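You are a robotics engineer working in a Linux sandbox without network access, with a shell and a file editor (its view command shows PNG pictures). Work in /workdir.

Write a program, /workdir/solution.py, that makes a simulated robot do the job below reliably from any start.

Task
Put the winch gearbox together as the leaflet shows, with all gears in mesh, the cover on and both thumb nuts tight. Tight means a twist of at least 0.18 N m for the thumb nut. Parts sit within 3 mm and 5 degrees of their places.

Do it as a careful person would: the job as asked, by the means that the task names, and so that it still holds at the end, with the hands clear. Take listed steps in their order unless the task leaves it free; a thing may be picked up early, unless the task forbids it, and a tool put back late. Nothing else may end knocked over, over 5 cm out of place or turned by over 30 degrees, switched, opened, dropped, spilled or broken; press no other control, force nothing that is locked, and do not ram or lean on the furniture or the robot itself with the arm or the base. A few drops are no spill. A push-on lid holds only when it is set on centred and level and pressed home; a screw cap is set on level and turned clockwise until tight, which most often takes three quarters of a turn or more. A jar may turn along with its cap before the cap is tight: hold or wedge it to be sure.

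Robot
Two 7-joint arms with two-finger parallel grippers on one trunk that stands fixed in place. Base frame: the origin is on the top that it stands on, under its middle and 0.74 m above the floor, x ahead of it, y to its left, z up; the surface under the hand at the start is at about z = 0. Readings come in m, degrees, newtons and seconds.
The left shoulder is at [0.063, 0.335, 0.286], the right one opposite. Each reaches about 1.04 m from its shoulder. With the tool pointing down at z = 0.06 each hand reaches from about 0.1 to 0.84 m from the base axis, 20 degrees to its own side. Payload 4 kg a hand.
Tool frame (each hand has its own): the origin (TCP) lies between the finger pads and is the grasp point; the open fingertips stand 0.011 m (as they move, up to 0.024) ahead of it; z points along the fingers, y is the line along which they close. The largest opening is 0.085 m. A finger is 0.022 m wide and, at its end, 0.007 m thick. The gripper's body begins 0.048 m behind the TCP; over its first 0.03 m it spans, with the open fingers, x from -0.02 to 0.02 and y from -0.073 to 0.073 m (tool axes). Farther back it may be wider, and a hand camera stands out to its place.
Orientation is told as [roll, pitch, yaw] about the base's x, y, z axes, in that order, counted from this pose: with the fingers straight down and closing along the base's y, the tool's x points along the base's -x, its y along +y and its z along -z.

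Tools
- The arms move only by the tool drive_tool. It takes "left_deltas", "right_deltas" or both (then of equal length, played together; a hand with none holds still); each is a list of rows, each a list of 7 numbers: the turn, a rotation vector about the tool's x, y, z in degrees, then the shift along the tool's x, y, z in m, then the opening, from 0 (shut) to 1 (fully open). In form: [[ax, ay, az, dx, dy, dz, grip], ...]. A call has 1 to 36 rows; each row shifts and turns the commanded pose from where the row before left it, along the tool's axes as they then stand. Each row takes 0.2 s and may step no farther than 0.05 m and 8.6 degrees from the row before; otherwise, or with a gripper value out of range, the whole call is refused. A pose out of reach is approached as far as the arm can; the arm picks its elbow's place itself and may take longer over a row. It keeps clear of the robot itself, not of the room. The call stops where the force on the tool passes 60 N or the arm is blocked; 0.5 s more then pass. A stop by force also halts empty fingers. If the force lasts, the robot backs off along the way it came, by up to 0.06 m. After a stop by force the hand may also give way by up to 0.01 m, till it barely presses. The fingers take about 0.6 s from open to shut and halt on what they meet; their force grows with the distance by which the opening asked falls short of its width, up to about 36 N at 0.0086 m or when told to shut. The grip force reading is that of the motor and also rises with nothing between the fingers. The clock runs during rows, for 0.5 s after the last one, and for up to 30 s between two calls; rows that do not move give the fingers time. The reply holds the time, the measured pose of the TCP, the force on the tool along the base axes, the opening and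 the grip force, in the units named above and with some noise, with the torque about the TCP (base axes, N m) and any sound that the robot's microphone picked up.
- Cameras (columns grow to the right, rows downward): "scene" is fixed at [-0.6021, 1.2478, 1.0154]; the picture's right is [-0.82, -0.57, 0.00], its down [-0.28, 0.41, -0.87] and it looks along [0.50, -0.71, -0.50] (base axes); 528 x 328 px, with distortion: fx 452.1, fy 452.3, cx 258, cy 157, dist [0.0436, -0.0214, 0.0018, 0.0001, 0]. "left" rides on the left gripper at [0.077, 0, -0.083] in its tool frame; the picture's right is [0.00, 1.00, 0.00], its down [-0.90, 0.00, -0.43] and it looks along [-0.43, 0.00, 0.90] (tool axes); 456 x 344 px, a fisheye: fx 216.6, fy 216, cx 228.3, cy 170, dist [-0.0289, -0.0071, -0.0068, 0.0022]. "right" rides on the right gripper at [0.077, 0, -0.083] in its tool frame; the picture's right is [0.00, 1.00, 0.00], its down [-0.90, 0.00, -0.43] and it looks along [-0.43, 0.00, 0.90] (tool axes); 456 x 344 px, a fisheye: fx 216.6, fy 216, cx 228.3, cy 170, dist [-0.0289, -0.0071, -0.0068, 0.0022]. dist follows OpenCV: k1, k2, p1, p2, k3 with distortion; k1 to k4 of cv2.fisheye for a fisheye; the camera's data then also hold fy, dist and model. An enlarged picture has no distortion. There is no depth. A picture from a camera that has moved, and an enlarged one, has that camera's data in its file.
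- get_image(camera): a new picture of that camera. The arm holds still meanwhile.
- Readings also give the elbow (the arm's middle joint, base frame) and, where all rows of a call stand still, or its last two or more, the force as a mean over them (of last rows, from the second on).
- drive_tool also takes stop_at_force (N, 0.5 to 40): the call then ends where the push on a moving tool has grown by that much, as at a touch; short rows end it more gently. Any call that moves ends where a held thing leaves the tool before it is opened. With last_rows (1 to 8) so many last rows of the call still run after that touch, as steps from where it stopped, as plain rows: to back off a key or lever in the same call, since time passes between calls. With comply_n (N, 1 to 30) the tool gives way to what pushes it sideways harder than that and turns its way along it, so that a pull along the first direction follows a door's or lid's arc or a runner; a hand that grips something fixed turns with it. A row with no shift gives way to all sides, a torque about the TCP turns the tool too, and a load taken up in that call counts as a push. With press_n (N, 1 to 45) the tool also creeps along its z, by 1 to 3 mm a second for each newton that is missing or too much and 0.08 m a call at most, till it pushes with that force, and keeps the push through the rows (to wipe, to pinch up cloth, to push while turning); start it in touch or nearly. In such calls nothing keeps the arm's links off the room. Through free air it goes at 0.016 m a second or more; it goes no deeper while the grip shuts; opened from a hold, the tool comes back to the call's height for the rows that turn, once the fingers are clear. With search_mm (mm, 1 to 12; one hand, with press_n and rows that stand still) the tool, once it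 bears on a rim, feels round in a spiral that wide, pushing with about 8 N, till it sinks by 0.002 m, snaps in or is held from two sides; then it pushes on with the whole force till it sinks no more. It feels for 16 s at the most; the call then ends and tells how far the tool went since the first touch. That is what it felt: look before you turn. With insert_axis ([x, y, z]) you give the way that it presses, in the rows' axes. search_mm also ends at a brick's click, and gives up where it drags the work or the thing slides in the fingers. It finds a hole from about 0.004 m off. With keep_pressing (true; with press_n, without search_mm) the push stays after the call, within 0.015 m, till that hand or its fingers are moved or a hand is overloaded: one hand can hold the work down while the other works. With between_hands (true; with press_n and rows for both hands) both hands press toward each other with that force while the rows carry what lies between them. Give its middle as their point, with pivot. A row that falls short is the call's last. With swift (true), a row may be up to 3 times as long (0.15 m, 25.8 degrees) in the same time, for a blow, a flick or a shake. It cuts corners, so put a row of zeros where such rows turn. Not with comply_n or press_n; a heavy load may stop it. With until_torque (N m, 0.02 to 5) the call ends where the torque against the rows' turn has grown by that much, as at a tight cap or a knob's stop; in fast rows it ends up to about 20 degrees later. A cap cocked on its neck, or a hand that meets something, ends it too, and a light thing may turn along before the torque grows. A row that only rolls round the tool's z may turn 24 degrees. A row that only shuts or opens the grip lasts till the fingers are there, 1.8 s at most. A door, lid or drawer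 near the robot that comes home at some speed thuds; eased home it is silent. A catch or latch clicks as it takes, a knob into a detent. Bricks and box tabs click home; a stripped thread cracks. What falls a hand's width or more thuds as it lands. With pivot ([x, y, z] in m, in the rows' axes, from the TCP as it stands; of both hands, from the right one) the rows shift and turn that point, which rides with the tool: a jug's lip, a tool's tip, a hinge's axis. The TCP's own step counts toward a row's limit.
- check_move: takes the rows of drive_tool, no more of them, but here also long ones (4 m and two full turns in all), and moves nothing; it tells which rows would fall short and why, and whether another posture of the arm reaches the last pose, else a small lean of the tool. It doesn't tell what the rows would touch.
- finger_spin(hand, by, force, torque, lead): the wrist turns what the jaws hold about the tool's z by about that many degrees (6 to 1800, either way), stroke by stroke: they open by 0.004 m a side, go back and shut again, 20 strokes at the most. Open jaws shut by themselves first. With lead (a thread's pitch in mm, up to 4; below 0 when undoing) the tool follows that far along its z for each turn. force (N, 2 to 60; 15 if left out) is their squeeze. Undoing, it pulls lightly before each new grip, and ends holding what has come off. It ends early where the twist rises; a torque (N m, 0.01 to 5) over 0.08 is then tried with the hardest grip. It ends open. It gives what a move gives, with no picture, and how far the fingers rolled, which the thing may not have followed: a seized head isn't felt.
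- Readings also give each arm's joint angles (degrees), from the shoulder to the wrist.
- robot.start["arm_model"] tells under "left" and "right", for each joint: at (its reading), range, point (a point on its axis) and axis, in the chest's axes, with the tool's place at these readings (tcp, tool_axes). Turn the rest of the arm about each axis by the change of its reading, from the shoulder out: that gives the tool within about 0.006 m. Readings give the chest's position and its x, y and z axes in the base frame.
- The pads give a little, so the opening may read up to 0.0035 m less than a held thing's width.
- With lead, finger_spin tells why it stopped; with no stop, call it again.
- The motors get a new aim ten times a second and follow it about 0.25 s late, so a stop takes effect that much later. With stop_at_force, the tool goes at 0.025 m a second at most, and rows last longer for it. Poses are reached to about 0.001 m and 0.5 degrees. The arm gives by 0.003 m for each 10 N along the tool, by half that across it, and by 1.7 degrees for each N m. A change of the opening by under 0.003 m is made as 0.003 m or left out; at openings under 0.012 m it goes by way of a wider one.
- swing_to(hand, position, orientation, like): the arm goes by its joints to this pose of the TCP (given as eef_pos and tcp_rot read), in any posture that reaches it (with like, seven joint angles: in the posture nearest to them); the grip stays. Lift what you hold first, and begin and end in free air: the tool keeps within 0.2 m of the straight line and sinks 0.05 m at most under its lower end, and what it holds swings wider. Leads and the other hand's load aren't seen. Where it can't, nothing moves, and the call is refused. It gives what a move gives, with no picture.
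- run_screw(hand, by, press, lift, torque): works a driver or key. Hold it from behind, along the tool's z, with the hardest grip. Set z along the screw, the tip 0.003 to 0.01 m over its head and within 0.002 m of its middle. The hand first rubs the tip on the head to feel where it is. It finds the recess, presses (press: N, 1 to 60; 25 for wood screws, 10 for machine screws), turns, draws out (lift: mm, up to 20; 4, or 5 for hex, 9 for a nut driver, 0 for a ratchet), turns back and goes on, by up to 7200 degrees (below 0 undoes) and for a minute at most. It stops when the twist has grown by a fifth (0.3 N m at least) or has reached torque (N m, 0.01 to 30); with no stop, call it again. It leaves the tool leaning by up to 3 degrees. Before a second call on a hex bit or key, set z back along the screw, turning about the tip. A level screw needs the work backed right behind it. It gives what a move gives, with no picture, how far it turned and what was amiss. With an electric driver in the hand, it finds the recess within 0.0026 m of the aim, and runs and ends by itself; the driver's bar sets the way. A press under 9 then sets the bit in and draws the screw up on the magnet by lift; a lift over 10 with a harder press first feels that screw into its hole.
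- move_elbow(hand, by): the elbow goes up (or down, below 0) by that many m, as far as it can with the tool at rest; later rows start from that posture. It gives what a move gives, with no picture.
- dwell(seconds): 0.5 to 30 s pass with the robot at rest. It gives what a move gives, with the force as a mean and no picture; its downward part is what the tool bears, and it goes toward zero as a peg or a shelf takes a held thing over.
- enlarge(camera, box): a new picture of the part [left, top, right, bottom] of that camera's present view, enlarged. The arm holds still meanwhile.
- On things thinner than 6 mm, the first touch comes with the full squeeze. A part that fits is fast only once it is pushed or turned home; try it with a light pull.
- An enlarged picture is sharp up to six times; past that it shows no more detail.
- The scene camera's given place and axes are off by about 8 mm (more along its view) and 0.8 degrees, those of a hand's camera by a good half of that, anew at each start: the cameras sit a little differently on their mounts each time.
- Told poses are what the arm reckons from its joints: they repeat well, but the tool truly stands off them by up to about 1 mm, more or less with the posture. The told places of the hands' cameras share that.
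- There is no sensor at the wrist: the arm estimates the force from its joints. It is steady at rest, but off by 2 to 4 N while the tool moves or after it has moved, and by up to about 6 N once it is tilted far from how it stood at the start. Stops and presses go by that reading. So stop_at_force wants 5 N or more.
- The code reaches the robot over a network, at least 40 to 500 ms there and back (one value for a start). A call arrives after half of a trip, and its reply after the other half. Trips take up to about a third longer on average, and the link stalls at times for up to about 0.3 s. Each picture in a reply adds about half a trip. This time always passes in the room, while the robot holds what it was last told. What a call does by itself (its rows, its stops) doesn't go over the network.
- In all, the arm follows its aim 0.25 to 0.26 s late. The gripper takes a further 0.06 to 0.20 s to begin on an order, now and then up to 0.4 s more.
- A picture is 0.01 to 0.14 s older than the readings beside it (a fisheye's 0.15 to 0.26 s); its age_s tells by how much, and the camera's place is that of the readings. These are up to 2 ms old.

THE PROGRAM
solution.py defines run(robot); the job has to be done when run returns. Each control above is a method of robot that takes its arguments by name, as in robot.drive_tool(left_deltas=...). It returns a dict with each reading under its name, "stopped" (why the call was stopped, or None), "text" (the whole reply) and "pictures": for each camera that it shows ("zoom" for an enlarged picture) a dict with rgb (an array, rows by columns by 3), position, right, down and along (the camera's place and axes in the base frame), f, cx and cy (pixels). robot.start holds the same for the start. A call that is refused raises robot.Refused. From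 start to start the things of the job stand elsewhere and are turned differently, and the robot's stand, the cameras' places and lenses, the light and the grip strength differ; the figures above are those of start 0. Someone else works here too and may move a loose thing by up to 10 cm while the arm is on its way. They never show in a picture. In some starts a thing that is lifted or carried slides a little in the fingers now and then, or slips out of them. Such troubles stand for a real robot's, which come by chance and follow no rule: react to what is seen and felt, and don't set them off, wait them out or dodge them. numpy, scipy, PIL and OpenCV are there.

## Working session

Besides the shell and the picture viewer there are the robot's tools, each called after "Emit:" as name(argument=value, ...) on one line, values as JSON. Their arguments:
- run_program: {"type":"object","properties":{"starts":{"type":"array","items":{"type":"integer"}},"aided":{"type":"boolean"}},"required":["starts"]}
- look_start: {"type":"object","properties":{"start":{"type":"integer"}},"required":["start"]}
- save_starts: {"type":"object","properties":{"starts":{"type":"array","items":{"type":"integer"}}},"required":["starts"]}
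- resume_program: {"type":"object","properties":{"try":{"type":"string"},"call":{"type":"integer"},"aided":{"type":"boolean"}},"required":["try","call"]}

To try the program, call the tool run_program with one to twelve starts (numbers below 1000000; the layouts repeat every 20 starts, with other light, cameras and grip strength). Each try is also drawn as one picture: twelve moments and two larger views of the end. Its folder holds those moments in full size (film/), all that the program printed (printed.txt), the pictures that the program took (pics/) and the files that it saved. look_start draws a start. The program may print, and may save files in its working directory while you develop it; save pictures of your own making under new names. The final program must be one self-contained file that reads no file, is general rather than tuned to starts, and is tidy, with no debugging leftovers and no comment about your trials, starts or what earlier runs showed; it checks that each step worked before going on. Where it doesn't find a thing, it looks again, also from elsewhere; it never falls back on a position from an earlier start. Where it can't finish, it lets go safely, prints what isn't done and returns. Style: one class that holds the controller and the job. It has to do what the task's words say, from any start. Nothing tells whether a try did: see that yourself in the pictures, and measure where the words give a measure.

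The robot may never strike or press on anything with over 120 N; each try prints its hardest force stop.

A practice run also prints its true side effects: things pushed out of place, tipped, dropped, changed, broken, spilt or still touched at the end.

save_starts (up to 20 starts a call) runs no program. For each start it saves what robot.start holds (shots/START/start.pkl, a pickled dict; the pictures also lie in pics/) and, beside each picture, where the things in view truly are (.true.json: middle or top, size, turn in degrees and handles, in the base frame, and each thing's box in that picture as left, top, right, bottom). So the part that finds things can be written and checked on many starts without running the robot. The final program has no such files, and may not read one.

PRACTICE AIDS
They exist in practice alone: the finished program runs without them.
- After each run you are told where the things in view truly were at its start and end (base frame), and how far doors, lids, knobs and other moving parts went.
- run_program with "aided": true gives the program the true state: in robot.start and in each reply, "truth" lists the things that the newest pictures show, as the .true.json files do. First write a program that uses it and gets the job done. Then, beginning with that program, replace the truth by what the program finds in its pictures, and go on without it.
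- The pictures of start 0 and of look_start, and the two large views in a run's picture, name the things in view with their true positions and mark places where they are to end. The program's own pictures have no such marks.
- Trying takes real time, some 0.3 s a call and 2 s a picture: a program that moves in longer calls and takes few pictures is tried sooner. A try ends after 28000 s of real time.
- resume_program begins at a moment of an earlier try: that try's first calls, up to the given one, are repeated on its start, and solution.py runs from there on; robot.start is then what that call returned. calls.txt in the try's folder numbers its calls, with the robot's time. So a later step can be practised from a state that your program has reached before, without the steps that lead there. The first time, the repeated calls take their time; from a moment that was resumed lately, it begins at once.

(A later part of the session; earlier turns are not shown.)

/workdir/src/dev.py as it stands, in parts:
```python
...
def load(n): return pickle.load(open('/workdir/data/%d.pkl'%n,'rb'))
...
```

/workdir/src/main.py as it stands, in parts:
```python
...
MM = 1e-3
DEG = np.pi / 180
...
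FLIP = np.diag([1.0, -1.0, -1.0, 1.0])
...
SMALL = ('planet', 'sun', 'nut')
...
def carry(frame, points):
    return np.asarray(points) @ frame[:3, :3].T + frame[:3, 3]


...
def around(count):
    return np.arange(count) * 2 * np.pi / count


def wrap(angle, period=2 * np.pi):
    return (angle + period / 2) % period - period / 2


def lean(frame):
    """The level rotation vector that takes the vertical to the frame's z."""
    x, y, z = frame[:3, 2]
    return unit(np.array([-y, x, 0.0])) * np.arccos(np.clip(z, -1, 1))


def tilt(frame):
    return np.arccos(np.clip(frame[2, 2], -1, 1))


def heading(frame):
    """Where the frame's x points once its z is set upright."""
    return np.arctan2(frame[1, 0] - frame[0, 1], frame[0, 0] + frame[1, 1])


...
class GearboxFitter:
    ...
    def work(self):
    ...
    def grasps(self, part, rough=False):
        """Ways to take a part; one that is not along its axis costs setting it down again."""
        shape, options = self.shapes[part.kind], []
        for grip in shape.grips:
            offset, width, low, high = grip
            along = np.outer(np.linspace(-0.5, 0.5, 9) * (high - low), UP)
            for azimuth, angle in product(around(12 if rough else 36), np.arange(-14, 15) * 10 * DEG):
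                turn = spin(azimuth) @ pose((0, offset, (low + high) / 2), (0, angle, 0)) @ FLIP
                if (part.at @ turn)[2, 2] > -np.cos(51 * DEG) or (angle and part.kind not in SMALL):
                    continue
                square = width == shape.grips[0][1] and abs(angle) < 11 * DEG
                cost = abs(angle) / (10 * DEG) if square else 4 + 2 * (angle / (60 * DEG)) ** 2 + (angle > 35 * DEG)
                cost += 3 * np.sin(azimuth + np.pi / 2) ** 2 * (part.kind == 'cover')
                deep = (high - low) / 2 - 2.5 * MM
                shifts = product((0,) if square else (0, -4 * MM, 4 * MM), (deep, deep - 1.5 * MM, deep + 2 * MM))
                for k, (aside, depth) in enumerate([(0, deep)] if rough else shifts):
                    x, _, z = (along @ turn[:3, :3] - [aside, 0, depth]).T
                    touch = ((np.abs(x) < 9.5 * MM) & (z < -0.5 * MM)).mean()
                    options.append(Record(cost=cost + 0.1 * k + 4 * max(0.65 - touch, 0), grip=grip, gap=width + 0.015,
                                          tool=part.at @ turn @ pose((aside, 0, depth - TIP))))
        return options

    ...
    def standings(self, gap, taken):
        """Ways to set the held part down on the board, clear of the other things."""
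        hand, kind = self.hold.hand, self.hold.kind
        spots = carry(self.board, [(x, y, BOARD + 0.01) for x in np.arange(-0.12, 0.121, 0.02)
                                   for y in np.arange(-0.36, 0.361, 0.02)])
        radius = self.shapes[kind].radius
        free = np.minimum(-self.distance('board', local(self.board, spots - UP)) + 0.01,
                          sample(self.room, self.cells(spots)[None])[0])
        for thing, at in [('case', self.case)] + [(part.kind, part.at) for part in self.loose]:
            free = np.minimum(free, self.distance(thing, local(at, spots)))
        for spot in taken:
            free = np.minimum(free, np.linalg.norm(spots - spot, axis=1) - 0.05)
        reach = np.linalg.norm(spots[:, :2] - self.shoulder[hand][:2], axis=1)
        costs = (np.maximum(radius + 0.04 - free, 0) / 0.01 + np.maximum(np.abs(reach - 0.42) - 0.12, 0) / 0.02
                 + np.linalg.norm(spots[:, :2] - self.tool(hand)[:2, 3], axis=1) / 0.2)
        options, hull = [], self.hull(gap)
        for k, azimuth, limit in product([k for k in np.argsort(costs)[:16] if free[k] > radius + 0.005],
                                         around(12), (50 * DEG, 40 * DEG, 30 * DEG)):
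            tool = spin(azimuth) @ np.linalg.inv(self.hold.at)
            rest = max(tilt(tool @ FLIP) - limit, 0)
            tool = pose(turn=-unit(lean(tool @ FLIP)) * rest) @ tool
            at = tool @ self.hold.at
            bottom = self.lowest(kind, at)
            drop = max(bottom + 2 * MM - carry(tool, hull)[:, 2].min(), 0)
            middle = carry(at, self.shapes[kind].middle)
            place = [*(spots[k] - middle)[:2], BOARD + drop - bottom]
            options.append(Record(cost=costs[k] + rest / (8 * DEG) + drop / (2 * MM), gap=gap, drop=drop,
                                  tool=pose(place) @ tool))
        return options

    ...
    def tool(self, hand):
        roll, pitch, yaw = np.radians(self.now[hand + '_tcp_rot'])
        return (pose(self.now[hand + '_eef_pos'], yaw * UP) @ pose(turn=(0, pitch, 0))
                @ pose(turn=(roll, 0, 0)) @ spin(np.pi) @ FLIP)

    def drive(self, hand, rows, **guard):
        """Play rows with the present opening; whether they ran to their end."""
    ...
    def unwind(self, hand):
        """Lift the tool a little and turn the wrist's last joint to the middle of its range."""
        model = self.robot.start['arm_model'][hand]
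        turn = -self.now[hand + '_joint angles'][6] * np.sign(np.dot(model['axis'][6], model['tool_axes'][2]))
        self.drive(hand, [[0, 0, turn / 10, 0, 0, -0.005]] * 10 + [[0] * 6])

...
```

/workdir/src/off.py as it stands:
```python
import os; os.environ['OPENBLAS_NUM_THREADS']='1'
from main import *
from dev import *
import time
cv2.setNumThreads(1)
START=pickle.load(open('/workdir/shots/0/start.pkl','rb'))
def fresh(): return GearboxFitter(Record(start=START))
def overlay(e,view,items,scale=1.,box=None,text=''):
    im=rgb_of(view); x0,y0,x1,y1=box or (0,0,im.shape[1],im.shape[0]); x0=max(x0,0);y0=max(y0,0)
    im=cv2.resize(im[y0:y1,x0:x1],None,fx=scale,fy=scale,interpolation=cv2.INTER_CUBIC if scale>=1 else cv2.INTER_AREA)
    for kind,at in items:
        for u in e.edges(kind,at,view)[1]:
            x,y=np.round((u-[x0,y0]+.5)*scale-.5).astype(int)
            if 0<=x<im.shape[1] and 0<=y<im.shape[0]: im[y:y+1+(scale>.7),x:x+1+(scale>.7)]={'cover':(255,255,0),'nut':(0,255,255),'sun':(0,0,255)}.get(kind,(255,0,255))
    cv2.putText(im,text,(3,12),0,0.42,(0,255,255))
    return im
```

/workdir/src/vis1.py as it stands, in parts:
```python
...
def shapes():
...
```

View /workdir/start0/pics/000_scene.png

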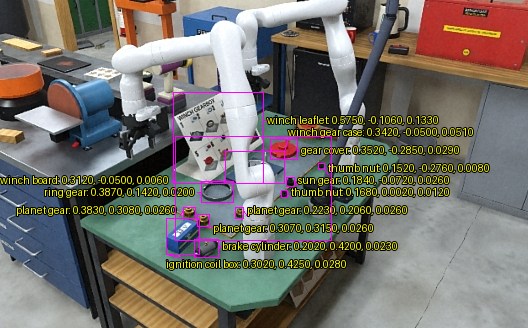

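```bash
cd /workdir; python3 - <<'E'
import json
L=json.load(open('tmp/layouts.json'))
K={'planet gear':'P','sun gear':'S','thumb nut':'N','ring gear':'R','gear cover':'C','winch gear case':'case'}
for n in range(20):
    T=L[n] if isinstance(L,list) else L[str(n)]
    print(n,' '.join('%s(%.2f,%.2f%s)'%(K[t['name']],*t['centre'][:2],' t%d'%t['tilt'] if t['tilt']>3 else '') for t in sorted(T,key=lambda t:t['name']) if t['name'] in K))
E
cat runs/014_start1/calls.txt | head -5; ls runs/014_start1 runs/016_start32
```

```text
0 C(0.35,-0.28) P(0.38,0.31) P(0.31,0.32) P(0.22,0.21) R(0.39,0.14) S(0.18,-0.07) N(0.15,-0.28) N(0.17,0.00 t54) case(0.34,-0.05)
1 C(0.36,-0.41) P(0.39,0.24) P(0.25,0.25) P(0.20,0.18) R(0.36,0.10) S(0.18,-0.01) N(0.16,-0.15) N(0.18,-0.22) case(0.34,-0.10)
2 C(0.34,-0.34) P(0.31,0.30) P(0.24,0.30) P(0.17,0.14 t28) R(0.36,0.15) S(0.16,-0.06 t28) N(0.18,-0.39) N(0.22,-0.14) case(0.34,-0.05)
3 C(0.35,-0.28) P(0.45,0.29) P(0.31,0.29) P(0.20,0.12) R(0.36,0.15) S(0.16,0.02 t30) N(0.19,-0.35) N(0.14,-0.26) case(0.34,-0.05)
4 C(0.33,-0.40) P(0.44,0.18) P(0.36,0.20) P(0.17,0.15 t26) R(0.36,0.05) S(0.20,-0.27) N(0.22,-0.21) N(0.13,-0.42) case(0.34,-0.15)
5 C(0.34,-0.28) P(0.41,0.32) P(0.31,0.31) P(0.20,-0.01) R(0.37,0.16) S(0.13,-0.18) N(0.13,-0.24) N(0.18,-0.33) case(0.34,-0.05)
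6 C(0.35,-0.29) P(0.29,0.38 t23) P(0.37,0.34) P(0.22,0.08) R(0.36,0.20) S(0.19,0.23) N(0.13,-0.17) N(0.19,-0.02) case(0.34,0.00)
7 C(0.33,-0.34) P(0.43,0.23) P(0.35,0.27) P(0.21,0.21) R(0.36,0.10) S(0.20,0.02) N(0.15,-0.35) N(0.20,-0.19) case(0.34,-0.10)
8 C(0.36,-0.36) P(0.27,0.29) P(0.40,0.33 t29) P(0.19,0.12) R(0.36,0.15) S(0.21,-0.15) N(0.15,-0.26) N(0.19,-0.35) case(0.34,-0.05)
9 C(0.24,-0.43) P(0.46,0.19 t28) P(0.33,0.15) P(0.16,0.11 t20) R(0.34,0.04) S(0.22,-0.11) N(0.13,-0.23) N(0.15,-0.28) case(0.34,-0.15)
10 C(0.35,-0.39) P(0.40,0.20) P(0.26,0.20) P(0.18,0.10) R(0.36,0.05) S(0.15,-0.27) N(0.17,0.02 t54) N(0.22,-0.43) case(0.34,-0.15)
11 C(0.26,-0.23) P(0.28,0.34) P(0.19,0.37) P(0.12,0.20 t29) R(0.31,0.20) S(0.13,0.07) N(0.17,-0.02) N(0.10,-0.16) case(0.29,0.00)
12 C(0.35,-0.42) P(0.35,0.20) P(0.28,0.19) P(0.18,-0.19) R(0.36,0.05) S(0.20,0.21) N(0.18,-0.33) N(0.20,-0.49) case(0.34,-0.15)
13 C(0.36,-0.40) P(0.32,0.17) P(0.25,0.17) P(0.16,0.13 t19) R(0.37,0.04) S(0.16,-0.21) N(0.18,-0.15) N(0.16,-0.41) case(0.34,-0.15)
14 C(0.37,-0.40) P(0.26,0.17) P(0.34,0.23 t27) P(0.23,0.09) R(0.36,0.06) S(0.18,-0.26) N(0.22,-0.06) N(0.24,-0.34) case(0.34,-0.15)
15 C(0.31,-0.41) P(0.34,0.19) P(0.28,0.16) P(0.14,-0.22) R(0.36,0.05) S(0.16,0.13 t26) N(0.22,-0.09) N(0.21,-0.13) case(0.34,-0.15)
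16 C(0.29,-0.42) P(0.37,0.17) P(0.26,0.20) P(0.13,-0.10) R(0.29,0.06) S(0.09,-0.22) N(0.16,-0.26) N(0.16,-0.34) case(0.29,-0.15)
17 C(0.31,-0.29) P(0.42,0.31) P(0.27,0.27) P(0.17,0.04 t26) R(0.36,0.15) S(0.20,0.28) N(0.21,-0.11) N(0.17,-0.23 t26) case(0.34,-0.05)
18 C(0.28,-0.43) P(0.33,0.18 t26) P(0.22,0.18 t27) P(0.10,0.06 t17) R(0.31,0.00) S(0.14,-0.27) N(0.09,-0.16 t180) N(0.09,-0.43) case(0.29,-0.20)
19 C(0.29,-0.40) P(0.40,0.23 t30) P(0.30,0.21) P(0.18,0.17) R(0.36,0.05) S(0.18,-0.03) N(0.15,-0.30) N(0.19,-0.24) case(0.34,-0.15)
1 3.1 s drive_tool
2 6.3 s drive_tool
3 6.5 s enlarge
4 6.9 s enlarge
5 8.6 s drive_tool
runs/014_start1:
calls.txt
film
film.png
log.pkl
pics
printed.txt
solution.py

runs/016_start32:
calls.txt
film.png
printed.txt
solution.py
```

```bash
cd /workdir/src; python3 - <<'E'
s=open('main.py').read()
s=s.replace("if (part.at @ turn)[2, 2] > -np.cos(51 * DEG) or (angle and part.kind not in SMALL):","if (part.at @ turn)[2, 2] > -np.cos(51 * DEG):")
s=s.replace("shifts = product((0,) if square else (0, -4 * MM, 4 * MM), (deep, deep - 1.5 * MM, deep + 2 * MM))",
"shifts = product(np.array([0] if square else [0, -4, 4, -8, 8]) * MM, deep + np.array([0, -1.5, 2]) * MM)")
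open('main.py','w').write(s)
E
timeout 550 python3 t8.py 9 16 18 0 2>&1 | cut -c1-190
```

```text
9 planet (0.16 0.11) t20 r eff 5.3/2.7 cost 1.0+1.3+0.0 lean 10 tau 9 wind -72 w22 | put 0.1+0.9 az 40 0.2 2.2 0.1s
9 cover  (0.24 -0.43) t0 r eff 8.6/1.5 cost 1.2+0.9+0.0 lean 10 tau 9 wind -39 w44 | put 0.1+0.0 az 0 0.1 1.1 0.0s
9 nut    (0.13 -0.23) t0 r eff 5.6/4.9 cost 4.5+0.7+0.0 lean 29 tau 29 wind 0 w26 | down 1.6+0.7+1.7 (0.38 -0.31) lean 29 rest 0 drop 0.7 0.1 1.0 1.0s
9 nut    (0.15 -0.28) t0 r eff 7.0/5.0 cost 4.5+1.3+0.0 lean 30 tau 29 wind -12 w26 | down 1.4+0.7+1.7 (0.38 -0.31) lean 29 rest 0 drop 0.7 0.1 1.0 1.1s
16 planet (0.13 -0.10) t0 r eff 1.6/1.1 cost 1.0+0.2+0.0 lean 10 tau 9 wind -36 w22 | put 0.1+0.9 az 40 0.2 2.1 0.1s
16 sun    (0.09 -0.22) t0 r eff 6.0/5.3 cost 5.0+0.8+0.0 lean 29 tau 29 wind -6 w18 | down 1.2+0.8+0.0 (0.19 0.01) lean 29 rest 0 drop 0.0 0.2 1.9 0.2s
16 cover  (0.29 -0.42) t0 r eff 9.3/0.4 cost 1.1+0.1+0.0 lean 10 tau 9 wind 26 w44 | put 0.2+0.0 az 0 0.1 0.7 0.0s
16 nut    (0.16 -0.26) t0 r eff 5.9/4.9 cost 4.8+1.4+0.7 lean 29 tau 29 wind 19 w26 | down 1.3+0.7+1.0 (0.35 -0.45) lean 29 rest 0 drop 0.0 0.1 1.2 0.8s
16 nut    (0.16 -0.34) t0 r eff 7.7/5.2 cost 4.8+1.4+0.7 lean 29 tau 29 wind 0 w26 | down 1.0+0.7+1.0 (0.35 -0.45) lean 29 rest 0 drop 0.0 0.1 1.0 0.8s
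18 planet (0.22 0.18) t26 r eff 5.0/3.9 cost 1.0+2.4+0.0 lean 20 tau 9 wind 59 w22 | put 0.8+0.9 az 100 0.2 1.7 0.1s
18 planet (0.11 0.06) t17 r eff 6.1/6.0 cost 4.5+0.6+0.0 lean 13 tau 29 wind -71 w40 | down 2.6+0.8+1.7 (0.19 0.01) lean 30 rest 0 drop 4.3 0.2 1.8 0.7s
18 sun    (0.14 -0.27) t0 r eff 6.8/5.2 cost 5.0+1.3+0.0 lean 29 tau 29 wind 7 w18 | down 1.1+0.7+0.0 (0.19 -0.03) lean 29 rest 0 drop 0.0 0.2 2.2 0.3s
18 cover  (0.28 -0.43) t0 r eff 10.6/0.3 cost 1.1+0.1+0.0 lean 10 tau 10 wind 14 w44 | put 0.1+0.0 az 10 0.1 0.9 0.0s
18 nut    (0.09 -0.16) t179 r eff 16.8/15.3 cost 15.8+2.3+0.0 lean 40 tau 140 wind 42 w26 | down 14.9+1.1+1.7 (0.19 0.03) lean 30 rest 109 drop 0.1 0.1 1.3 0.4s
18 nut    (0.09 -0.43) t0 r eff 11.1/4.9 cost 4.5+1.2+0.1 lean 30 tau 30 wind -4 w26 | down 1.5+0.7+1.7 (0.31 -0.53) lean 29 rest 0 drop 0.7 0.1 1.0 1.0s
0 planet (0.22 0.21) t0 l eff 1.2/1.7 cost 1.0+0.3+0.0 lean 10 tau 9 wind 0 w22 | put 0.9+0.9 az 40 0.3 2.0 0.1s
0 nut    (0.15 -0.28) t0 r eff 6.1/5.2 cost 4.5+1.3+0.0 lean 29 tau 29 wind -11 w26 | down 1.3+0.7+1.7 (0.36 -0.25) lean 29 rest 0 drop 0.7 0.1 0.8 1.1s
0 nut    (0.17 0.00) t54 r eff 7.7/7.2 cost 5.4+2.0+0.8 lean 16 tau 49 wind 111 w26 | down 3.1+0.8+1.1 (0.23 0.10) lean 30 rest 19 drop 0.0 0.1 0.9 0.5s
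```

```bash
cd /workdir/src; python3 - <<'E'
s=open('main.py').read()
s=s.replace("around(12), (50 * DEG, 40 * DEG, 30 * DEG)):","around(12), np.array([50, 43, 36, 30]) * DEG):")
open('main.py','w').write(s)
E
cat > harness.py <<'E'
# ---- development harness (appended to main.py) ----
import os, sys, time, pickle, traceback, functools
cv2.setNumThreads(1)
OPT = dict(skip_tighten=True, replay=None, upto=0, stop_after=None)
#OPT#
NAMES = {'planet': 'planet gear', 'sun': 'sun gear', 'nut': 'thumb nut', 'ring': 'ring gear', 'cover': 'gear cover', 'case': 'winch gear case', 'board': 'winch board'}
LOG = Record(f=None, depth=0, clock=0.0, calls=0, t0=time.time())

def say(*a):
    if LOG.f:
        print('%4d %6.1f %s%s' % (LOG.calls, LOG.clock, ' ' * LOG.depth, ' '.join(map(str, a))), file=LOG.f, flush=True)

def pack(reply):
    out = dict(reply)
    if out.get('pictures'):
        out['pictures'] = {k: {**p, 'rgb': cv2.imencode('.png', np.ascontiguousarray(p['rgb']), [cv2.IMWRITE_PNG_COMPRESSION, 1])[1].tobytes()} for k, p in out['pictures'].items()}
    return out

def unpack(reply):
    out = dict(reply)
    if out.get('pictures'):
        out['pictures'] = {k: {**p, 'rgb': cv2.imdecode(np.frombuffer(p['rgb'], np.uint8), cv2.IMREAD_COLOR)} for k, p in out['pictures'].items()}
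    return out

def stream(path):
    with open(path, 'rb') as f:
        while True:
            try:
                yield pickle.load(f)
            except EOFError:
                return

class EndOfTape(BaseException):
    pass

class Tape:
    """Records a live robot; may first replay an earlier record."""
    def __init__(s, live, out, replay=None, upto=0):
        s.live, s.out, s.upto = live, out and open(out, 'wb'), upto
        s.Refused = live.Refused if live else type('Refused', (Exception,), {})
        s.old = stream(replay) if replay else None
        s.start = unpack(next(s.old)[2]) if replay else live.start
        s.truth = list(s.start.get('truth') or [])
        s.hardest = 0
        s.keep('start', {}, s.start)
    def keep(s, name, kw, reply):
        if s.out:
            pickle.dump((name, kw, pack(reply)), s.out); s.out.flush()
    def __getattr__(s, name):
        def call(**kw):
            if s.old and (LOG.calls < s.upto or not s.live):
                try:
                    was, _, reply = next(s.old)
                except StopIteration:
                    raise EndOfTape()
                if was != name:
                    say('TAPE MISMATCH', was, name); raise EndOfTape()
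                reply = unpack(reply)
            else:
                try:
                    reply = getattr(s.live, name)(**kw)
                except s.Refused as e:
                    reply = {'refused': str(e)}
            LOG.calls += 1
            s.keep(name, kw, reply)
            if 'refused' in reply:
                say('REFUSED', name, reply['refused']); raise s.Refused(reply['refused'])
            LOG.clock = reply.get('clock', LOG.clock)
            if reply.get('truth'):
                s.truth = reply['truth']
            if name == 'check_move':
                if any('fall short' in k for k in reply):
                    say('- check_move:', ' '.join(reply['text'].split())[:230])
            elif name != 'enlarge':
                h = kw.get('hand') or ('left' if 'left_deltas' in kw else 'right')
                extra = [l for l in reply['text'].split('\n') if l.strip() and not l.startswith(('stops so far', 'left_', 'right_', 'clock', 'chest', 'left joints', 'right joints'))]
                guards = {k: v for k, v in kw.items() if not k.endswith('deltas') and k != 'hand'}
                rows = kw.get(h + '_deltas', [])
                if extra or guards or len(rows) == 1 or OPT.get('verbose'):
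                    say('-', name[:6], h[0], len(rows), guards or '', np.round(reply[h + '_eef_pos'], 4).tolist(), 'F', reply[h + '_wrist_force'], 'gap', reply[h + '_finger_gap'], reply[h + '_gripper_force'], ' | '.join(extra)[:300])
            return reply
        return call

def brief(v):
    if isinstance(v, np.ndarray) and v.shape == (4, 4):
        down = v[2, 2] < -0.5
        w = v @ FLIP if down else v
        return '[%.4f %.4f %.4f %s%.1f t%.1f]' % (*v[:3, 3], 'az' if down else 'h', heading(w) / DEG, tilt(w) / DEG)
    if isinstance(v, Record):
        if hasattr(v, 'name'): return v.name
        if hasattr(v, 'kind'): return '%s%s s%.2f' % (v.kind, brief(v.at), getattr(v, 'score', 0))
        if hasattr(v, 'tool'): return 'opt c%.1f %s' % (v.cost, brief(v.tool))
        return '.'
    if isinstance(v, (list, tuple)): return '(%s)' % ' '.join(map(brief, v)) if len(v) < 4 else '<%d>' % len(v)
    if isinstance(v, (float, np.floating)): return '%.4f' % v
    if isinstance(v, np.ndarray): return str(np.round(v, 4).tolist())
    return str(v)

class Dev(GearboxFitter):
    def versus(self, kind, at):
        T = [t for t in self.robot.truth if t['name'] == NAMES[kind]]
        if not T: return ''
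        c = carry(at, self.shapes[kind].middle)
        t = min(T, key=lambda t: np.linalg.norm(np.array(t['centre']) - c))
        period = 360 / max(self.shapes[kind].teeth, 1) if kind != 'case' else 180
        return 'TRUE d%s dyaw %.1f tilt %s' % (np.round((c - t['centre']) * 1e3, 1).tolist(), wrap(heading(at) / DEG - t['yaw'], period), t['tilt'])
    def best(self, kind, guesses, views, span, slack, pivot=None):
        at, score = super().best(kind, guesses, views, span, slack, pivot)
        caller = sys._getframe(1)
        while caller.f_code.co_name in ('recognise', 'inner') or caller.f_code.co_name.startswith('<'): caller = caller.f_back
        who = caller.f_code.co_name
        if who not in ('list_small', 'take_stock', 'find_case'):
            say('best', who, kind, brief(at), 's%.2f' % score, self.versus(kind, at))
        if OPT.get('hook'): OPT['hook'](self, who, kind, at, score, views)
        return at, score
    def take_stock(self, views):
        super().take_stock(views)
        say('case', brief(self.case), 'board', brief(self.board))
        for part in self.loose: say('loose', brief(part), self.versus(part.kind, part.at))
    def calibrate(self, hand):
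        ok = super().calibrate(hand)
        say('mount', hand, np.round(self.mount[hand][:3, 3] * 1e3, 1), np.round(cv2.Rodrigues(self.mount[hand][:3, :3])[0].ravel() / DEG, 2), 'case', brief(self.case), self.versus('case', self.case))
        return ok
    def in_hand(self):
        ok = super().in_hand()
        if self.hold: say('hold', np.round(self.hold.at[:3, 3] * 1e3, 1), 'lean', np.round(lean(FLIP @ self.hold.at)[:2] / DEG, 1), 'h %.1f' % (heading(FLIP @ self.hold.at) / DEG))
        return ok
    def travel(self, hand, goal):
        ok = super().travel(hand, goal)
        if not ok: say('TRAVEL FAILED', hand, brief(goal), 'at', brief(self.tool(hand)), np.round(self.now[hand + '_joint angles']).tolist())
        return ok
    def tighten(self, seat):
        if not OPT['skip_tighten']: super().tighten(seat)
    def fit_in(self, seat):
        super().fit_in(seat)
        if OPT['stop_after'] == seat.name: raise RuntimeError('dev stop')

def traced(name):
    plain = getattr(Dev, name)
    def inner(self, *a, **k):
        say('>', name, *map(brief, a)); LOG.depth += 1
        try:
            out = plain(self, *a, **k)
        finally:
            LOG.depth -= 1
        if out is not None: say('<', name, brief(out))
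        return out
    setattr(Dev, name, inner)

for _n in 'prepare fit_in pick_up insert come_over seated inspect set_down tighten run_nut clear_hands survey find_case find_board calibrate examine choose let_go'.split():
    if hasattr(Dev, _n): traced(_n)

def run(robot):
    tag = os.path.basename(os.getcwd())
    LOG.f = open('log.txt', 'w')
    say('cwd', os.getcwd())
    try:
        Dev(Tape(robot, 'tape.pkl', OPT['replay'], OPT['upto'])).work()
    except Exception:
        say(traceback.format_exc()); print(traceback.format_exc()[-600:])
    import resource
    say('END real %.0f s cpu %.0f s mem %d MB' % (time.time() - LOG.t0, time.process_time(), resource.getrusage(resource.RUSAGE_SELF).ru_maxrss / 1024))
E
cat > mk.sh <<'E'
#!/bin/bash
# usage: mk.sh "OPT.update(...)"
cd /workdir/src
{ echo "import os; os.environ['OPENBLAS_NUM_THREADS']='1'"; cat main.py; echo; echo; sed "s|^#OPT#|${1:-pass}|" harness.py; } > /workdir/solution.py
python3 -c "import ast;ast.parse(open('/workdir/solution.py').read())" && echo built
E
chmod +x mk.sh; ./mk.sh; python3 - <<'E'
import pickle
s=pickle.load(open('/workdir/shots/0/start.pkl','rb'))
print(s.keys()); print(s['arm_model']['left'])
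E
cat ../runs/016_start32/solution.py | grep -n "open(" 
```

```text
built
dict_keys(['stopped', 'text', 'clock', 'left_eef_pos', 'left_tcp_rot', 'left_wrist_force', 'left_torque', 'left_finger_gap', 'left_gripper_force', 'left_joint angles', 'left_elbow', 'right_eef_pos', 'right_tcp_rot', 'right_wrist_force', 'right_torque', 'right_finger_gap', 'right_gripper_force', 'right_joint angles', 'right_elbow', 'chest position', 'chest axes', 'pictures', 'arm_model'])
{'at': [29.73, 23.62, 57.7, 90.09, -20.26, 77.51, -149.84], 'range': [[-175.0, 175.0], [-126.0, 126.0], [-175.0, 175.0], [2.0, 145.0], [-175.0, 175.0], [-117.0, 117.0], [-175.0, 175.0]], 'point': [[0.06, 0.33, -0.1283], [0.0627, 0.3347, 0.0], [0.139, 0.2984, 0.1928], [0.2148, 0.2512, 0.3834], [0.3933, 0.3483, 0.3363], [0.4827, 0.4002, 0.3135], [0.4829, 0.4002, 0.146]], 'axis': [[0.0, 0.0, -1.0], [0.4959, 0.8684, 0.0], [0.3479, -0.1987, 0.9162], [-0.4076, 0.8481, 0.3386], [0.8437, 0.4916, -0.2156], [-0.5033, 0.8641, 0.0005], [0.0004, 0.0007, -1.0]], 'slides': [False, False, False, False, False, False, False], 'tcp': [0.4829, 0.4003, 0.004], 'tool_axes': [[-1.0, -0.0011, -0.0004], [-0.0011, 1.0, 0.0007], [0.0004, 0.0007, -1.0]]}
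52:    def save(s): pickle.dump(s.log,open('log.pkl','wb'))
```

Emit:
run_program(starts=[21,29,22,20], aided=true)

```text
start 21: the program ran to its end; ended at 12 s after 3 calls; force stops 0; side effects: none; picture: runs/017_start21/film.png
truly, at the start (base frame, m): ring gear middle [0.357, 0.1, 0.02], turned -76.0 degrees; sun gear middle [0.183, -0.007, 0.026], turned 172.0 degrees; planet gear middle [0.393, 0.243, 0.026], turned -179.0 degrees; planet gear middle [0.251, 0.25, 0.026], turned -31.0 degrees; planet gear middle [0.201, 0.176, 0.026], turned 95.0 degrees; gear cover middle [0.365, -0.41, 0.029], turned -175.0 degrees; thumb nut middle [0.163, -0.15, 0.008], turned -63.0 degrees; thumb nut middle [0.181, -0.223, 0.02], turned 168.0 degrees; winch gear case middle [0.342, -0.1, 0.051], turned -90.0 degrees; winch leaflet middle [0.572, -0.077, 0.133], turned -89.0 degrees; ignition coil box middle [0.302, 0.375, 0.028], turned -84.0 degrees; winch board middle [0.312, -0.1, 0.006], turned -90.0 degrees; brake cylinder middle [0.202, 0.37, 0.023], turned -102.0 degrees; disc sander plug middle [0.8, 0.042, 0.2], turned 180.0 degrees
truly, at the end (base frame, m): ring gear middle [0.357, 0.1, 0.02], turned -76.0 degrees; sun gear middle [0.183, -0.007, 0.026], turned 172.0 degrees; planet gear middle [0.393, 0.243, 0.026], turned -179.0 degrees; planet gear middle [0.251, 0.25, 0.026], turned -31.0 degrees; planet gear middle [0.201, 0.176, 0.026], turned 95.0 degrees; gear cover middle [0.365, -0.41, 0.029], turned -175.0 degrees; thumb nut middle [0.163, -0.15, 0.008], turned -63.0 degrees; thumb nut middle [0.181, -0.223, 0.02], turned 168.0 degrees; red tape gun middle [0.315, -0.575, 0.029], turned 0.0 degrees; ignition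 coil box middle [0.302, 0.375, 0.028], turned -84.0 degrees; brake cylinder middle [0.202, 0.37, 0.023], turned -102.0 degrees
Stopped: row 1 steps farther than a row can; nothing moved. Not done: ring gear, planet gear 1, planet gear 2, planet gear 3, sun gear, cover, thumb nut 1, thumb nut 2.

start 29: the program ran to its end; ended at 12 s after 3 calls; force stops 0; side effects: none; picture: runs/017_start29/film.png
truly, at the start (base frame, m): ring gear middle [0.336, 0.043, 0.02], turned 90.0 degrees; sun gear middle [0.222, -0.113, 0.026], turned -90.0 degrees; planet gear middle [0.458, 0.187, 0.022], turned -49.0 degrees; planet gear middle [0.328, 0.153, 0.026], turned 155.0 degrees; planet gear middle [0.159, 0.112, 0.02], turned 114.0 degrees; gear cover middle [0.245, -0.434, 0.029], turned 2.0 degrees; thumb nut middle [0.129, -0.23, 0.008], turned -103.0 degrees; thumb nut middle [0.153, -0.275, 0.008], turned -109.0 degrees; winch leaflet middle [0.576, -0.197, 0.133], turned -87.0 degrees; ignition coil box middle [0.302, 0.325, 0.028], turned -84.0 degrees; winch gear case middle [0.342, -0.15, 0.051], turned -90.0 degrees; winch board middle [0.312, -0.15, 0.006], turned -90.0 degrees; disc sander cord middle [0.847, 0.024, 0.148]; cordless polisher middle [0.9, -0.251, 0.294], turned -180.0 degrees; cordless polisher trigger middle [0.9, -0.282, 0.308], slid to -0.0 (shut 0.0, open 0.006); brake cylinder middle [0.202, 0.32, 0.023], turned -102.0 degrees
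truly, at the end (base frame, m): ring gear middle [0.336, 0.043, 0.02], turned 90.0 degrees; sun gear middle [0.222, -0.113, 0.026], turned -90.0 degrees; planet gear middle [0.458, 0.187, 0.022], turned -49.0 degrees; planet gear middle [0.328, 0.153, 0.026], turned 155.0 degrees; planet gear middle [0.159, 0.112, 0.02], turned 114.0 degrees; gear cover middle [0.245, -0.434, 0.029], turned 2.0 degrees; thumb nut middle [0.129, -0.23, 0.008], turned -103.0 degrees; thumb nut middle [0.153, -0.275, 0.008], turned -109.0 degrees; red tape gun middle [0.315, -0.625, 0.029], turned 0.0 degrees; ignition coil box middle [0.302, 0.325, 0.028], turned -84.0 degrees; brake cylinder middle [0.202, 0.32, 0.023], turned -102.0 degrees
truly, parts that move: cordless polisher trigger slides from 0 (shut) to 6 (open) mm: -0 at the start, -0 to -0 on the way, -0 at the end; cordless polisher anvil turns from 0 (shut) to 360 (open) degrees: -0 at the start, -0 to -0 on the way, -0 at the end
Stopped: row 1 steps farther than a row can; nothing moved. Not done: ring gear, planet gear 1, planet gear 2, planet gear 3, sun gear, cover, thumb nut 1, thumb nut 2.

start 22: the program ran to its end; ended at 12 s after 3 calls; force stops 0; side effects: none; picture: runs/017_start22/film.png
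truly, at the start (base frame, m): ring gear middle [0.357, 0.15, 0.02], turned -76.0 degrees; sun gear middle [0.163, -0.063, 0.02], turned 147.0 degrees; planet gear middle [0.314, 0.303, 0.026], turned 171.0 degrees; planet gear middle [0.242, 0.304, 0.026], turned -162.0 degrees; planet gear middle [0.167, 0.138, 0.022], turned 39.0 degrees; gear cover middle [0.335, -0.342, 0.029], turned -94.0 degrees; thumb nut middle [0.183, -0.387, 0.02], turned 104.0 degrees; thumb nut middle [0.221, -0.145, 0.02], turned -131.0 degrees; winch leaflet middle [0.569, -0.132, 0.133], turned -89.0 degrees; winch gear case middle [0.342, -0.05, 0.051], turned -90.0 degrees; winch board middle [0.312, -0.05, 0.006], turned -90.0 degrees; ignition coil box middle [0.302, 0.425, 0.028], turned -84.0 degrees; brake cylinder middle [0.202, 0.42, 0.023], turned -102.0 degrees
truly, at the end (base frame, m): ring gear middle [0.357, 0.15, 0.02], turned -76.0 degrees; sun gear middle [0.163, -0.063, 0.02], turned 147.0 degrees; planet gear middle [0.314, 0.303, 0.026], turned 171.0 degrees; planet gear middle [0.242, 0.304, 0.026], turned -162.0 degrees; planet gear middle [0.167, 0.138, 0.022], turned 39.0 degrees; gear cover middle [0.335, -0.342, 0.029], turned -94.0 degrees; thumb nut middle [0.183, -0.387, 0.02], turned 104.0 degrees; thumb nut middle [0.221, -0.145, 0.02], turned -131.0 degrees; red tape gun middle [0.315, -0.525, 0.029], turned 0.0 degrees; ignition coil box middle [0.302, 0.425, 0.028], turned -84.0 degrees; brake cylinder middle [0.202, 0.42, 0.023], turned -102.0 degrees
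Stopped: row 1 steps farther than a row can; nothing moved. Not done: ring gear, planet gear 1, planet gear 2, planet gear 3, sun gear, cover, thumb nut 1, thumb nut 2.

start 20: the program ran to its end; ended at 12 s after 3 calls; force stops 0; side effects: none; picture: runs/017_start20/film.png
truly, at the start (base frame, m): ring gear middle [0.387, 0.142, 0.02], turned -95.0 degrees; sun gear middle [0.184, -0.072, 0.026], turned 75.0 degrees; planet gear middle [0.383, 0.308, 0.026], turned 56.0 degrees; planet gear middle [0.307, 0.315, 0.026], turned -145.0 degrees; planet gear middle [0.223, 0.206, 0.026], turned -38.0 degrees; gear cover middle [0.352, -0.285, 0.029], turned -72.0 degrees; thumb nut middle [0.152, -0.276, 0.008], turned -47.0 degrees; thumb nut middle [0.168, 0.002, 0.012], turned 90.0 degrees; winch gear case middle [0.342, -0.05, 0.051], turned -90.0 degrees; ignition coil box middle [0.302, 0.425, 0.028], turned -84.0 degrees; winch leaflet middle [0.575, -0.106, 0.133], turned -88.0 degrees; winch board middle [0.312, -0.05, 0.006], turned -90.0 degrees; brake cylinder middle [0.202, 0.42, 0.023], turned -102.0 degrees; disc sander plug middle [0.8, 0.092, 0.2], turned 180.0 degrees; disc sander cord middle [0.847, 0.124, 0.148]
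truly, at the end (base frame, m): ring gear middle [0.387, 0.142, 0.02], turned -95.0 degrees; sun gear middle [0.184, -0.072, 0.026], turned 75.0 degrees; planet gear middle [0.383, 0.308, 0.026], turned 56.0 degrees; planet gear middle [0.307, 0.315, 0.026], turned -145.0 degrees; planet gear middle [0.223, 0.206, 0.026], turned -38.0 degrees; gear cover middle [0.352, -0.285, 0.029], turned -72.0 degrees; thumb nut middle [0.152, -0.276, 0.008], turned -47.0 degrees; thumb nut middle [0.168, 0.002, 0.012], turned 90.0 degrees; red tape gun middle [0.315, -0.525, 0.029], turned 0.0 degrees; ignition coil box middle [0.302, 0.425, 0.028], turned -84.0 degrees; brake cylinder middle [0.202, 0.42, 0.023], turned -102.0 degrees
Stopped: row 1 steps farther than a row can; nothing moved. Not done: ring gear, planet gear 1, planet gear 2, planet gear 3, sun gear, cover, thumb nut 1, thumb nut 2.
```

```bash
cd /workdir; cat runs/017_start21/log.txt; ls -la runs/017_start21; grep -n "24" tools/job13.py runs/014_start1/solution.py runs/012_start1/solution.py | cut -c1-250 | head
```

```text
   0    0.0 cwd /workdir/runs/017_start21
   0    0.0 > prepare
   1    0.0  REFUSED drive_tool row 1 steps farther than a row can; nothing moved
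   1    0.0 > clear_hands
   3   12.1 END real 35 s cpu 1 s mem 62 MB
total 1848
drwxr-xr-x  4 agent agent    4096 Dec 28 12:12 .
drwxr-xr-x 40 agent agent    4096 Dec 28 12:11 ..
-rw-r--r--  1 agent agent      39 Jan  1  1970 calls.txt
drwxr-xr-x  2 agent agent    4096 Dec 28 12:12 film
-rw-r--r--  1 agent agent 1091729 Jan  1  1970 film.png
-rw-r--r--  1 agent agent     216 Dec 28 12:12 log.txt
drwxr-xr-x  2 agent agent    4096 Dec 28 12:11 pics
-rw-r--r--  1 agent agent     169 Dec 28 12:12 printed.txt
-rw-r--r--  1 agent agent   71014 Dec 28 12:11 solution.py
-rw-r--r--  1 agent agent  696232 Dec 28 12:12 tape.pkl
tools/job13.py:1:CASES=[([0.184, -0.072, 0.026], [0.342, -0.05, 0.051]), ([0.183, -0.007, 0.026], [0.342, -0.1, 0.051]), ([0.163, -0.063, 0.02], [0.342, -0.05, 0.051]), ([0.164, 0.02, 0.02], [0.342, -0.05, 0.051]), ([0.197, -0.266, 0.026], [0.342, -0
tools/job13.py:8:        p,R=b.cmd[h]; n=int(np.ceil(deg/24))
tools/job13.py:13:    d('back',[[0,0,-24,0,0,0,0.42]]*8)
tools/job13.py:16:        d('turn',[[0,0,24,0,0,0.000067,0.28]]*16,until_torque=0.25)
tools/job13.py:18:        d('open',[[0,0,0,0,0,0,0.42]]+[[0,0,-24,0,0,0,0.42]]*16)
tools/job13.py:52:    for h,ys in (('left',(-0.08,0.12,0.32)),('right',(-0.64,-0.44,-0.24))):
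tools/job13.py:55:            for x in (0.04,0.28): tile(b,h,x,x+0.26,y,y+0.24,'tile')
runs/014_start1/solution.py:68:CASES=[([0.184, -0.072, 0.026], [0.342, -0.05, 0.051]), ([0.183, -0.007, 0.026], [0.342, -0.1, 0.051]), ([0.163, -0.063, 0.02], [0.342, -0.05, 0.051]), ([0.164, 0.02, 0.02], [0.342, -0.05, 0.051]), ([0.197, -0.266, 0.02
runs/014_start1/solution.py:75:        p,R=b.cmd[h]; n=int(np.ceil(deg/24))
runs/014_start1/solution.py:80:    d('back',[[0,0,-24,0,0,0,0.42]]*8)
```

```bash
cd /workdir/src; python3 - <<'E'
s=open('main.py').read()
s=s.replace("self.drive(hand, [[0, 0, turn / 10, 0, 0, -0.005]] * 10 + [[0] * 6])","self.drive(hand, [[0, 0, 0, 0, 0, -0.025]] * 2 + [[0, 0, turn / 10, 0, 0, 0]] * 10 + [[0] * 6])")
open('main.py','w').write(s)
E
./mk.sh
```

```text
built
```

Emit:
run_program(starts=[21,29], aided=true)

```text
start 21: the program ran to its end; ended at 1750 s after 916 calls; force stops 0; side effects: none; picture: runs/018_start21/film.png
truly, at the start (base frame, m): ring gear middle [0.357, 0.1, 0.02], turned -76.0 degrees; sun gear middle [0.183, -0.007, 0.026], turned 172.0 degrees; planet gear middle [0.393, 0.243, 0.026], turned -179.0 degrees; planet gear middle [0.251, 0.25, 0.026], turned -31.0 degrees; planet gear middle [0.201, 0.176, 0.026], turned 95.0 degrees; gear cover middle [0.365, -0.41, 0.029], turned -175.0 degrees; thumb nut middle [0.163, -0.15, 0.008], turned -63.0 degrees; thumb nut middle [0.181, -0.223, 0.02], turned 168.0 degrees; winch gear case middle [0.342, -0.1, 0.051], turned -90.0 degrees; winch leaflet middle [0.572, -0.077, 0.133], turned -89.0 degrees; ignition coil box middle [0.302, 0.375, 0.028], turned -84.0 degrees; winch board middle [0.312, -0.1, 0.006], turned -90.0 degrees; brake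 cylinder middle [0.202, 0.37, 0.023], turned -102.0 degrees; disc sander plug middle [0.8, 0.042, 0.2], turned 180.0 degrees
truly, at the end (base frame, m): ring gear middle [0.342, -0.101, 0.048], turned -114.0 degrees; planet gear middle [0.325, -0.071, 0.054], turned 112.0 degrees; planet gear middle [0.325, -0.13, 0.054], turned 42.0 degrees; planet gear middle [0.375, -0.1, 0.054], turned -7.0 degrees; gear cover middle [0.342, -0.1, 0.074], turned -90.0 degrees; thumb nut middle [0.342, -0.177, 0.089], turned -12.0 degrees; thumb nut middle [0.342, -0.023, 0.089], turned 149.0 degrees; red tape gun middle [0.315, -0.575, 0.029], turned 0.0 degrees; ignition coil box middle [0.302, 0.375, 0.028], turned -84.0 degrees; brake cylinder middle [0.202, 0.37, 0.023], turned -102.0 degrees

start 29: the program ran to its end; ended at 888 s after 514 calls; force stops 0; side effects: none; picture: runs/018_start29/film.png
truly, at the start (base frame, m): ring gear middle [0.336, 0.043, 0.02], turned 90.0 degrees; sun gear middle [0.222, -0.113, 0.026], turned -90.0 degrees; planet gear middle [0.458, 0.187, 0.022], turned -49.0 degrees; planet gear middle [0.328, 0.153, 0.026], turned 155.0 degrees; planet gear middle [0.159, 0.112, 0.02], turned 114.0 degrees; gear cover middle [0.245, -0.434, 0.029], turned 2.0 degrees; thumb nut middle [0.129, -0.23, 0.008], turned -103.0 degrees; thumb nut middle [0.153, -0.275, 0.008], turned -109.0 degrees; winch leaflet middle [0.576, -0.197, 0.133], turned -87.0 degrees; ignition coil box middle [0.302, 0.325, 0.028], turned -84.0 degrees; winch gear case middle [0.342, -0.15, 0.051], turned -90.0 degrees; winch board middle [0.312, -0.15, 0.006], turned -90.0 degrees; disc sander cord middle [0.847, 0.024, 0.148]; cordless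 polisher middle [0.9, -0.251, 0.294], turned -180.0 degrees; cordless polisher trigger middle [0.9, -0.282, 0.308], slid to -0.0 (shut 0.0, open 0.006); brake cylinder middle [0.202, 0.32, 0.023], turned -102.0 degrees
truly, at the end (base frame, m): ring gear middle [0.342, -0.15, 0.048], turned 116.0 degrees; sun gear middle [0.342, -0.15, 0.054], turned -165.0 degrees; planet gear middle [0.325, -0.18, 0.054], turned 12.0 degrees; planet gear middle [0.376, -0.15, 0.054], turned 134.0 degrees; planet gear middle [0.325, -0.121, 0.054], turned 38.0 degrees; gear cover middle [0.341, -0.151, 0.074], turned 90.0 degrees; thumb nut middle [0.342, -0.227, 0.09], turned -148.0 degrees; thumb nut middle [0.342, -0.073, 0.089], turned -92.0 degrees; red tape gun middle [0.315, -0.625, 0.029], turned 0.0 degrees; ignition coil box middle [0.302, 0.325, 0.028], turned -84.0 degrees; brake cylinder middle [0.202, 0.32, 0.023], turned -102.0 degrees
truly, parts that move: cordless polisher trigger slides from 0 (shut) to 6 (open) mm: -0 at the start, -0 to -0 on the way, -0 at the end; cordless polisher anvil turns from 0 (shut) to 360 (open) degrees: -0 at the start, -0 to -0 on the way, -0 at the end
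```

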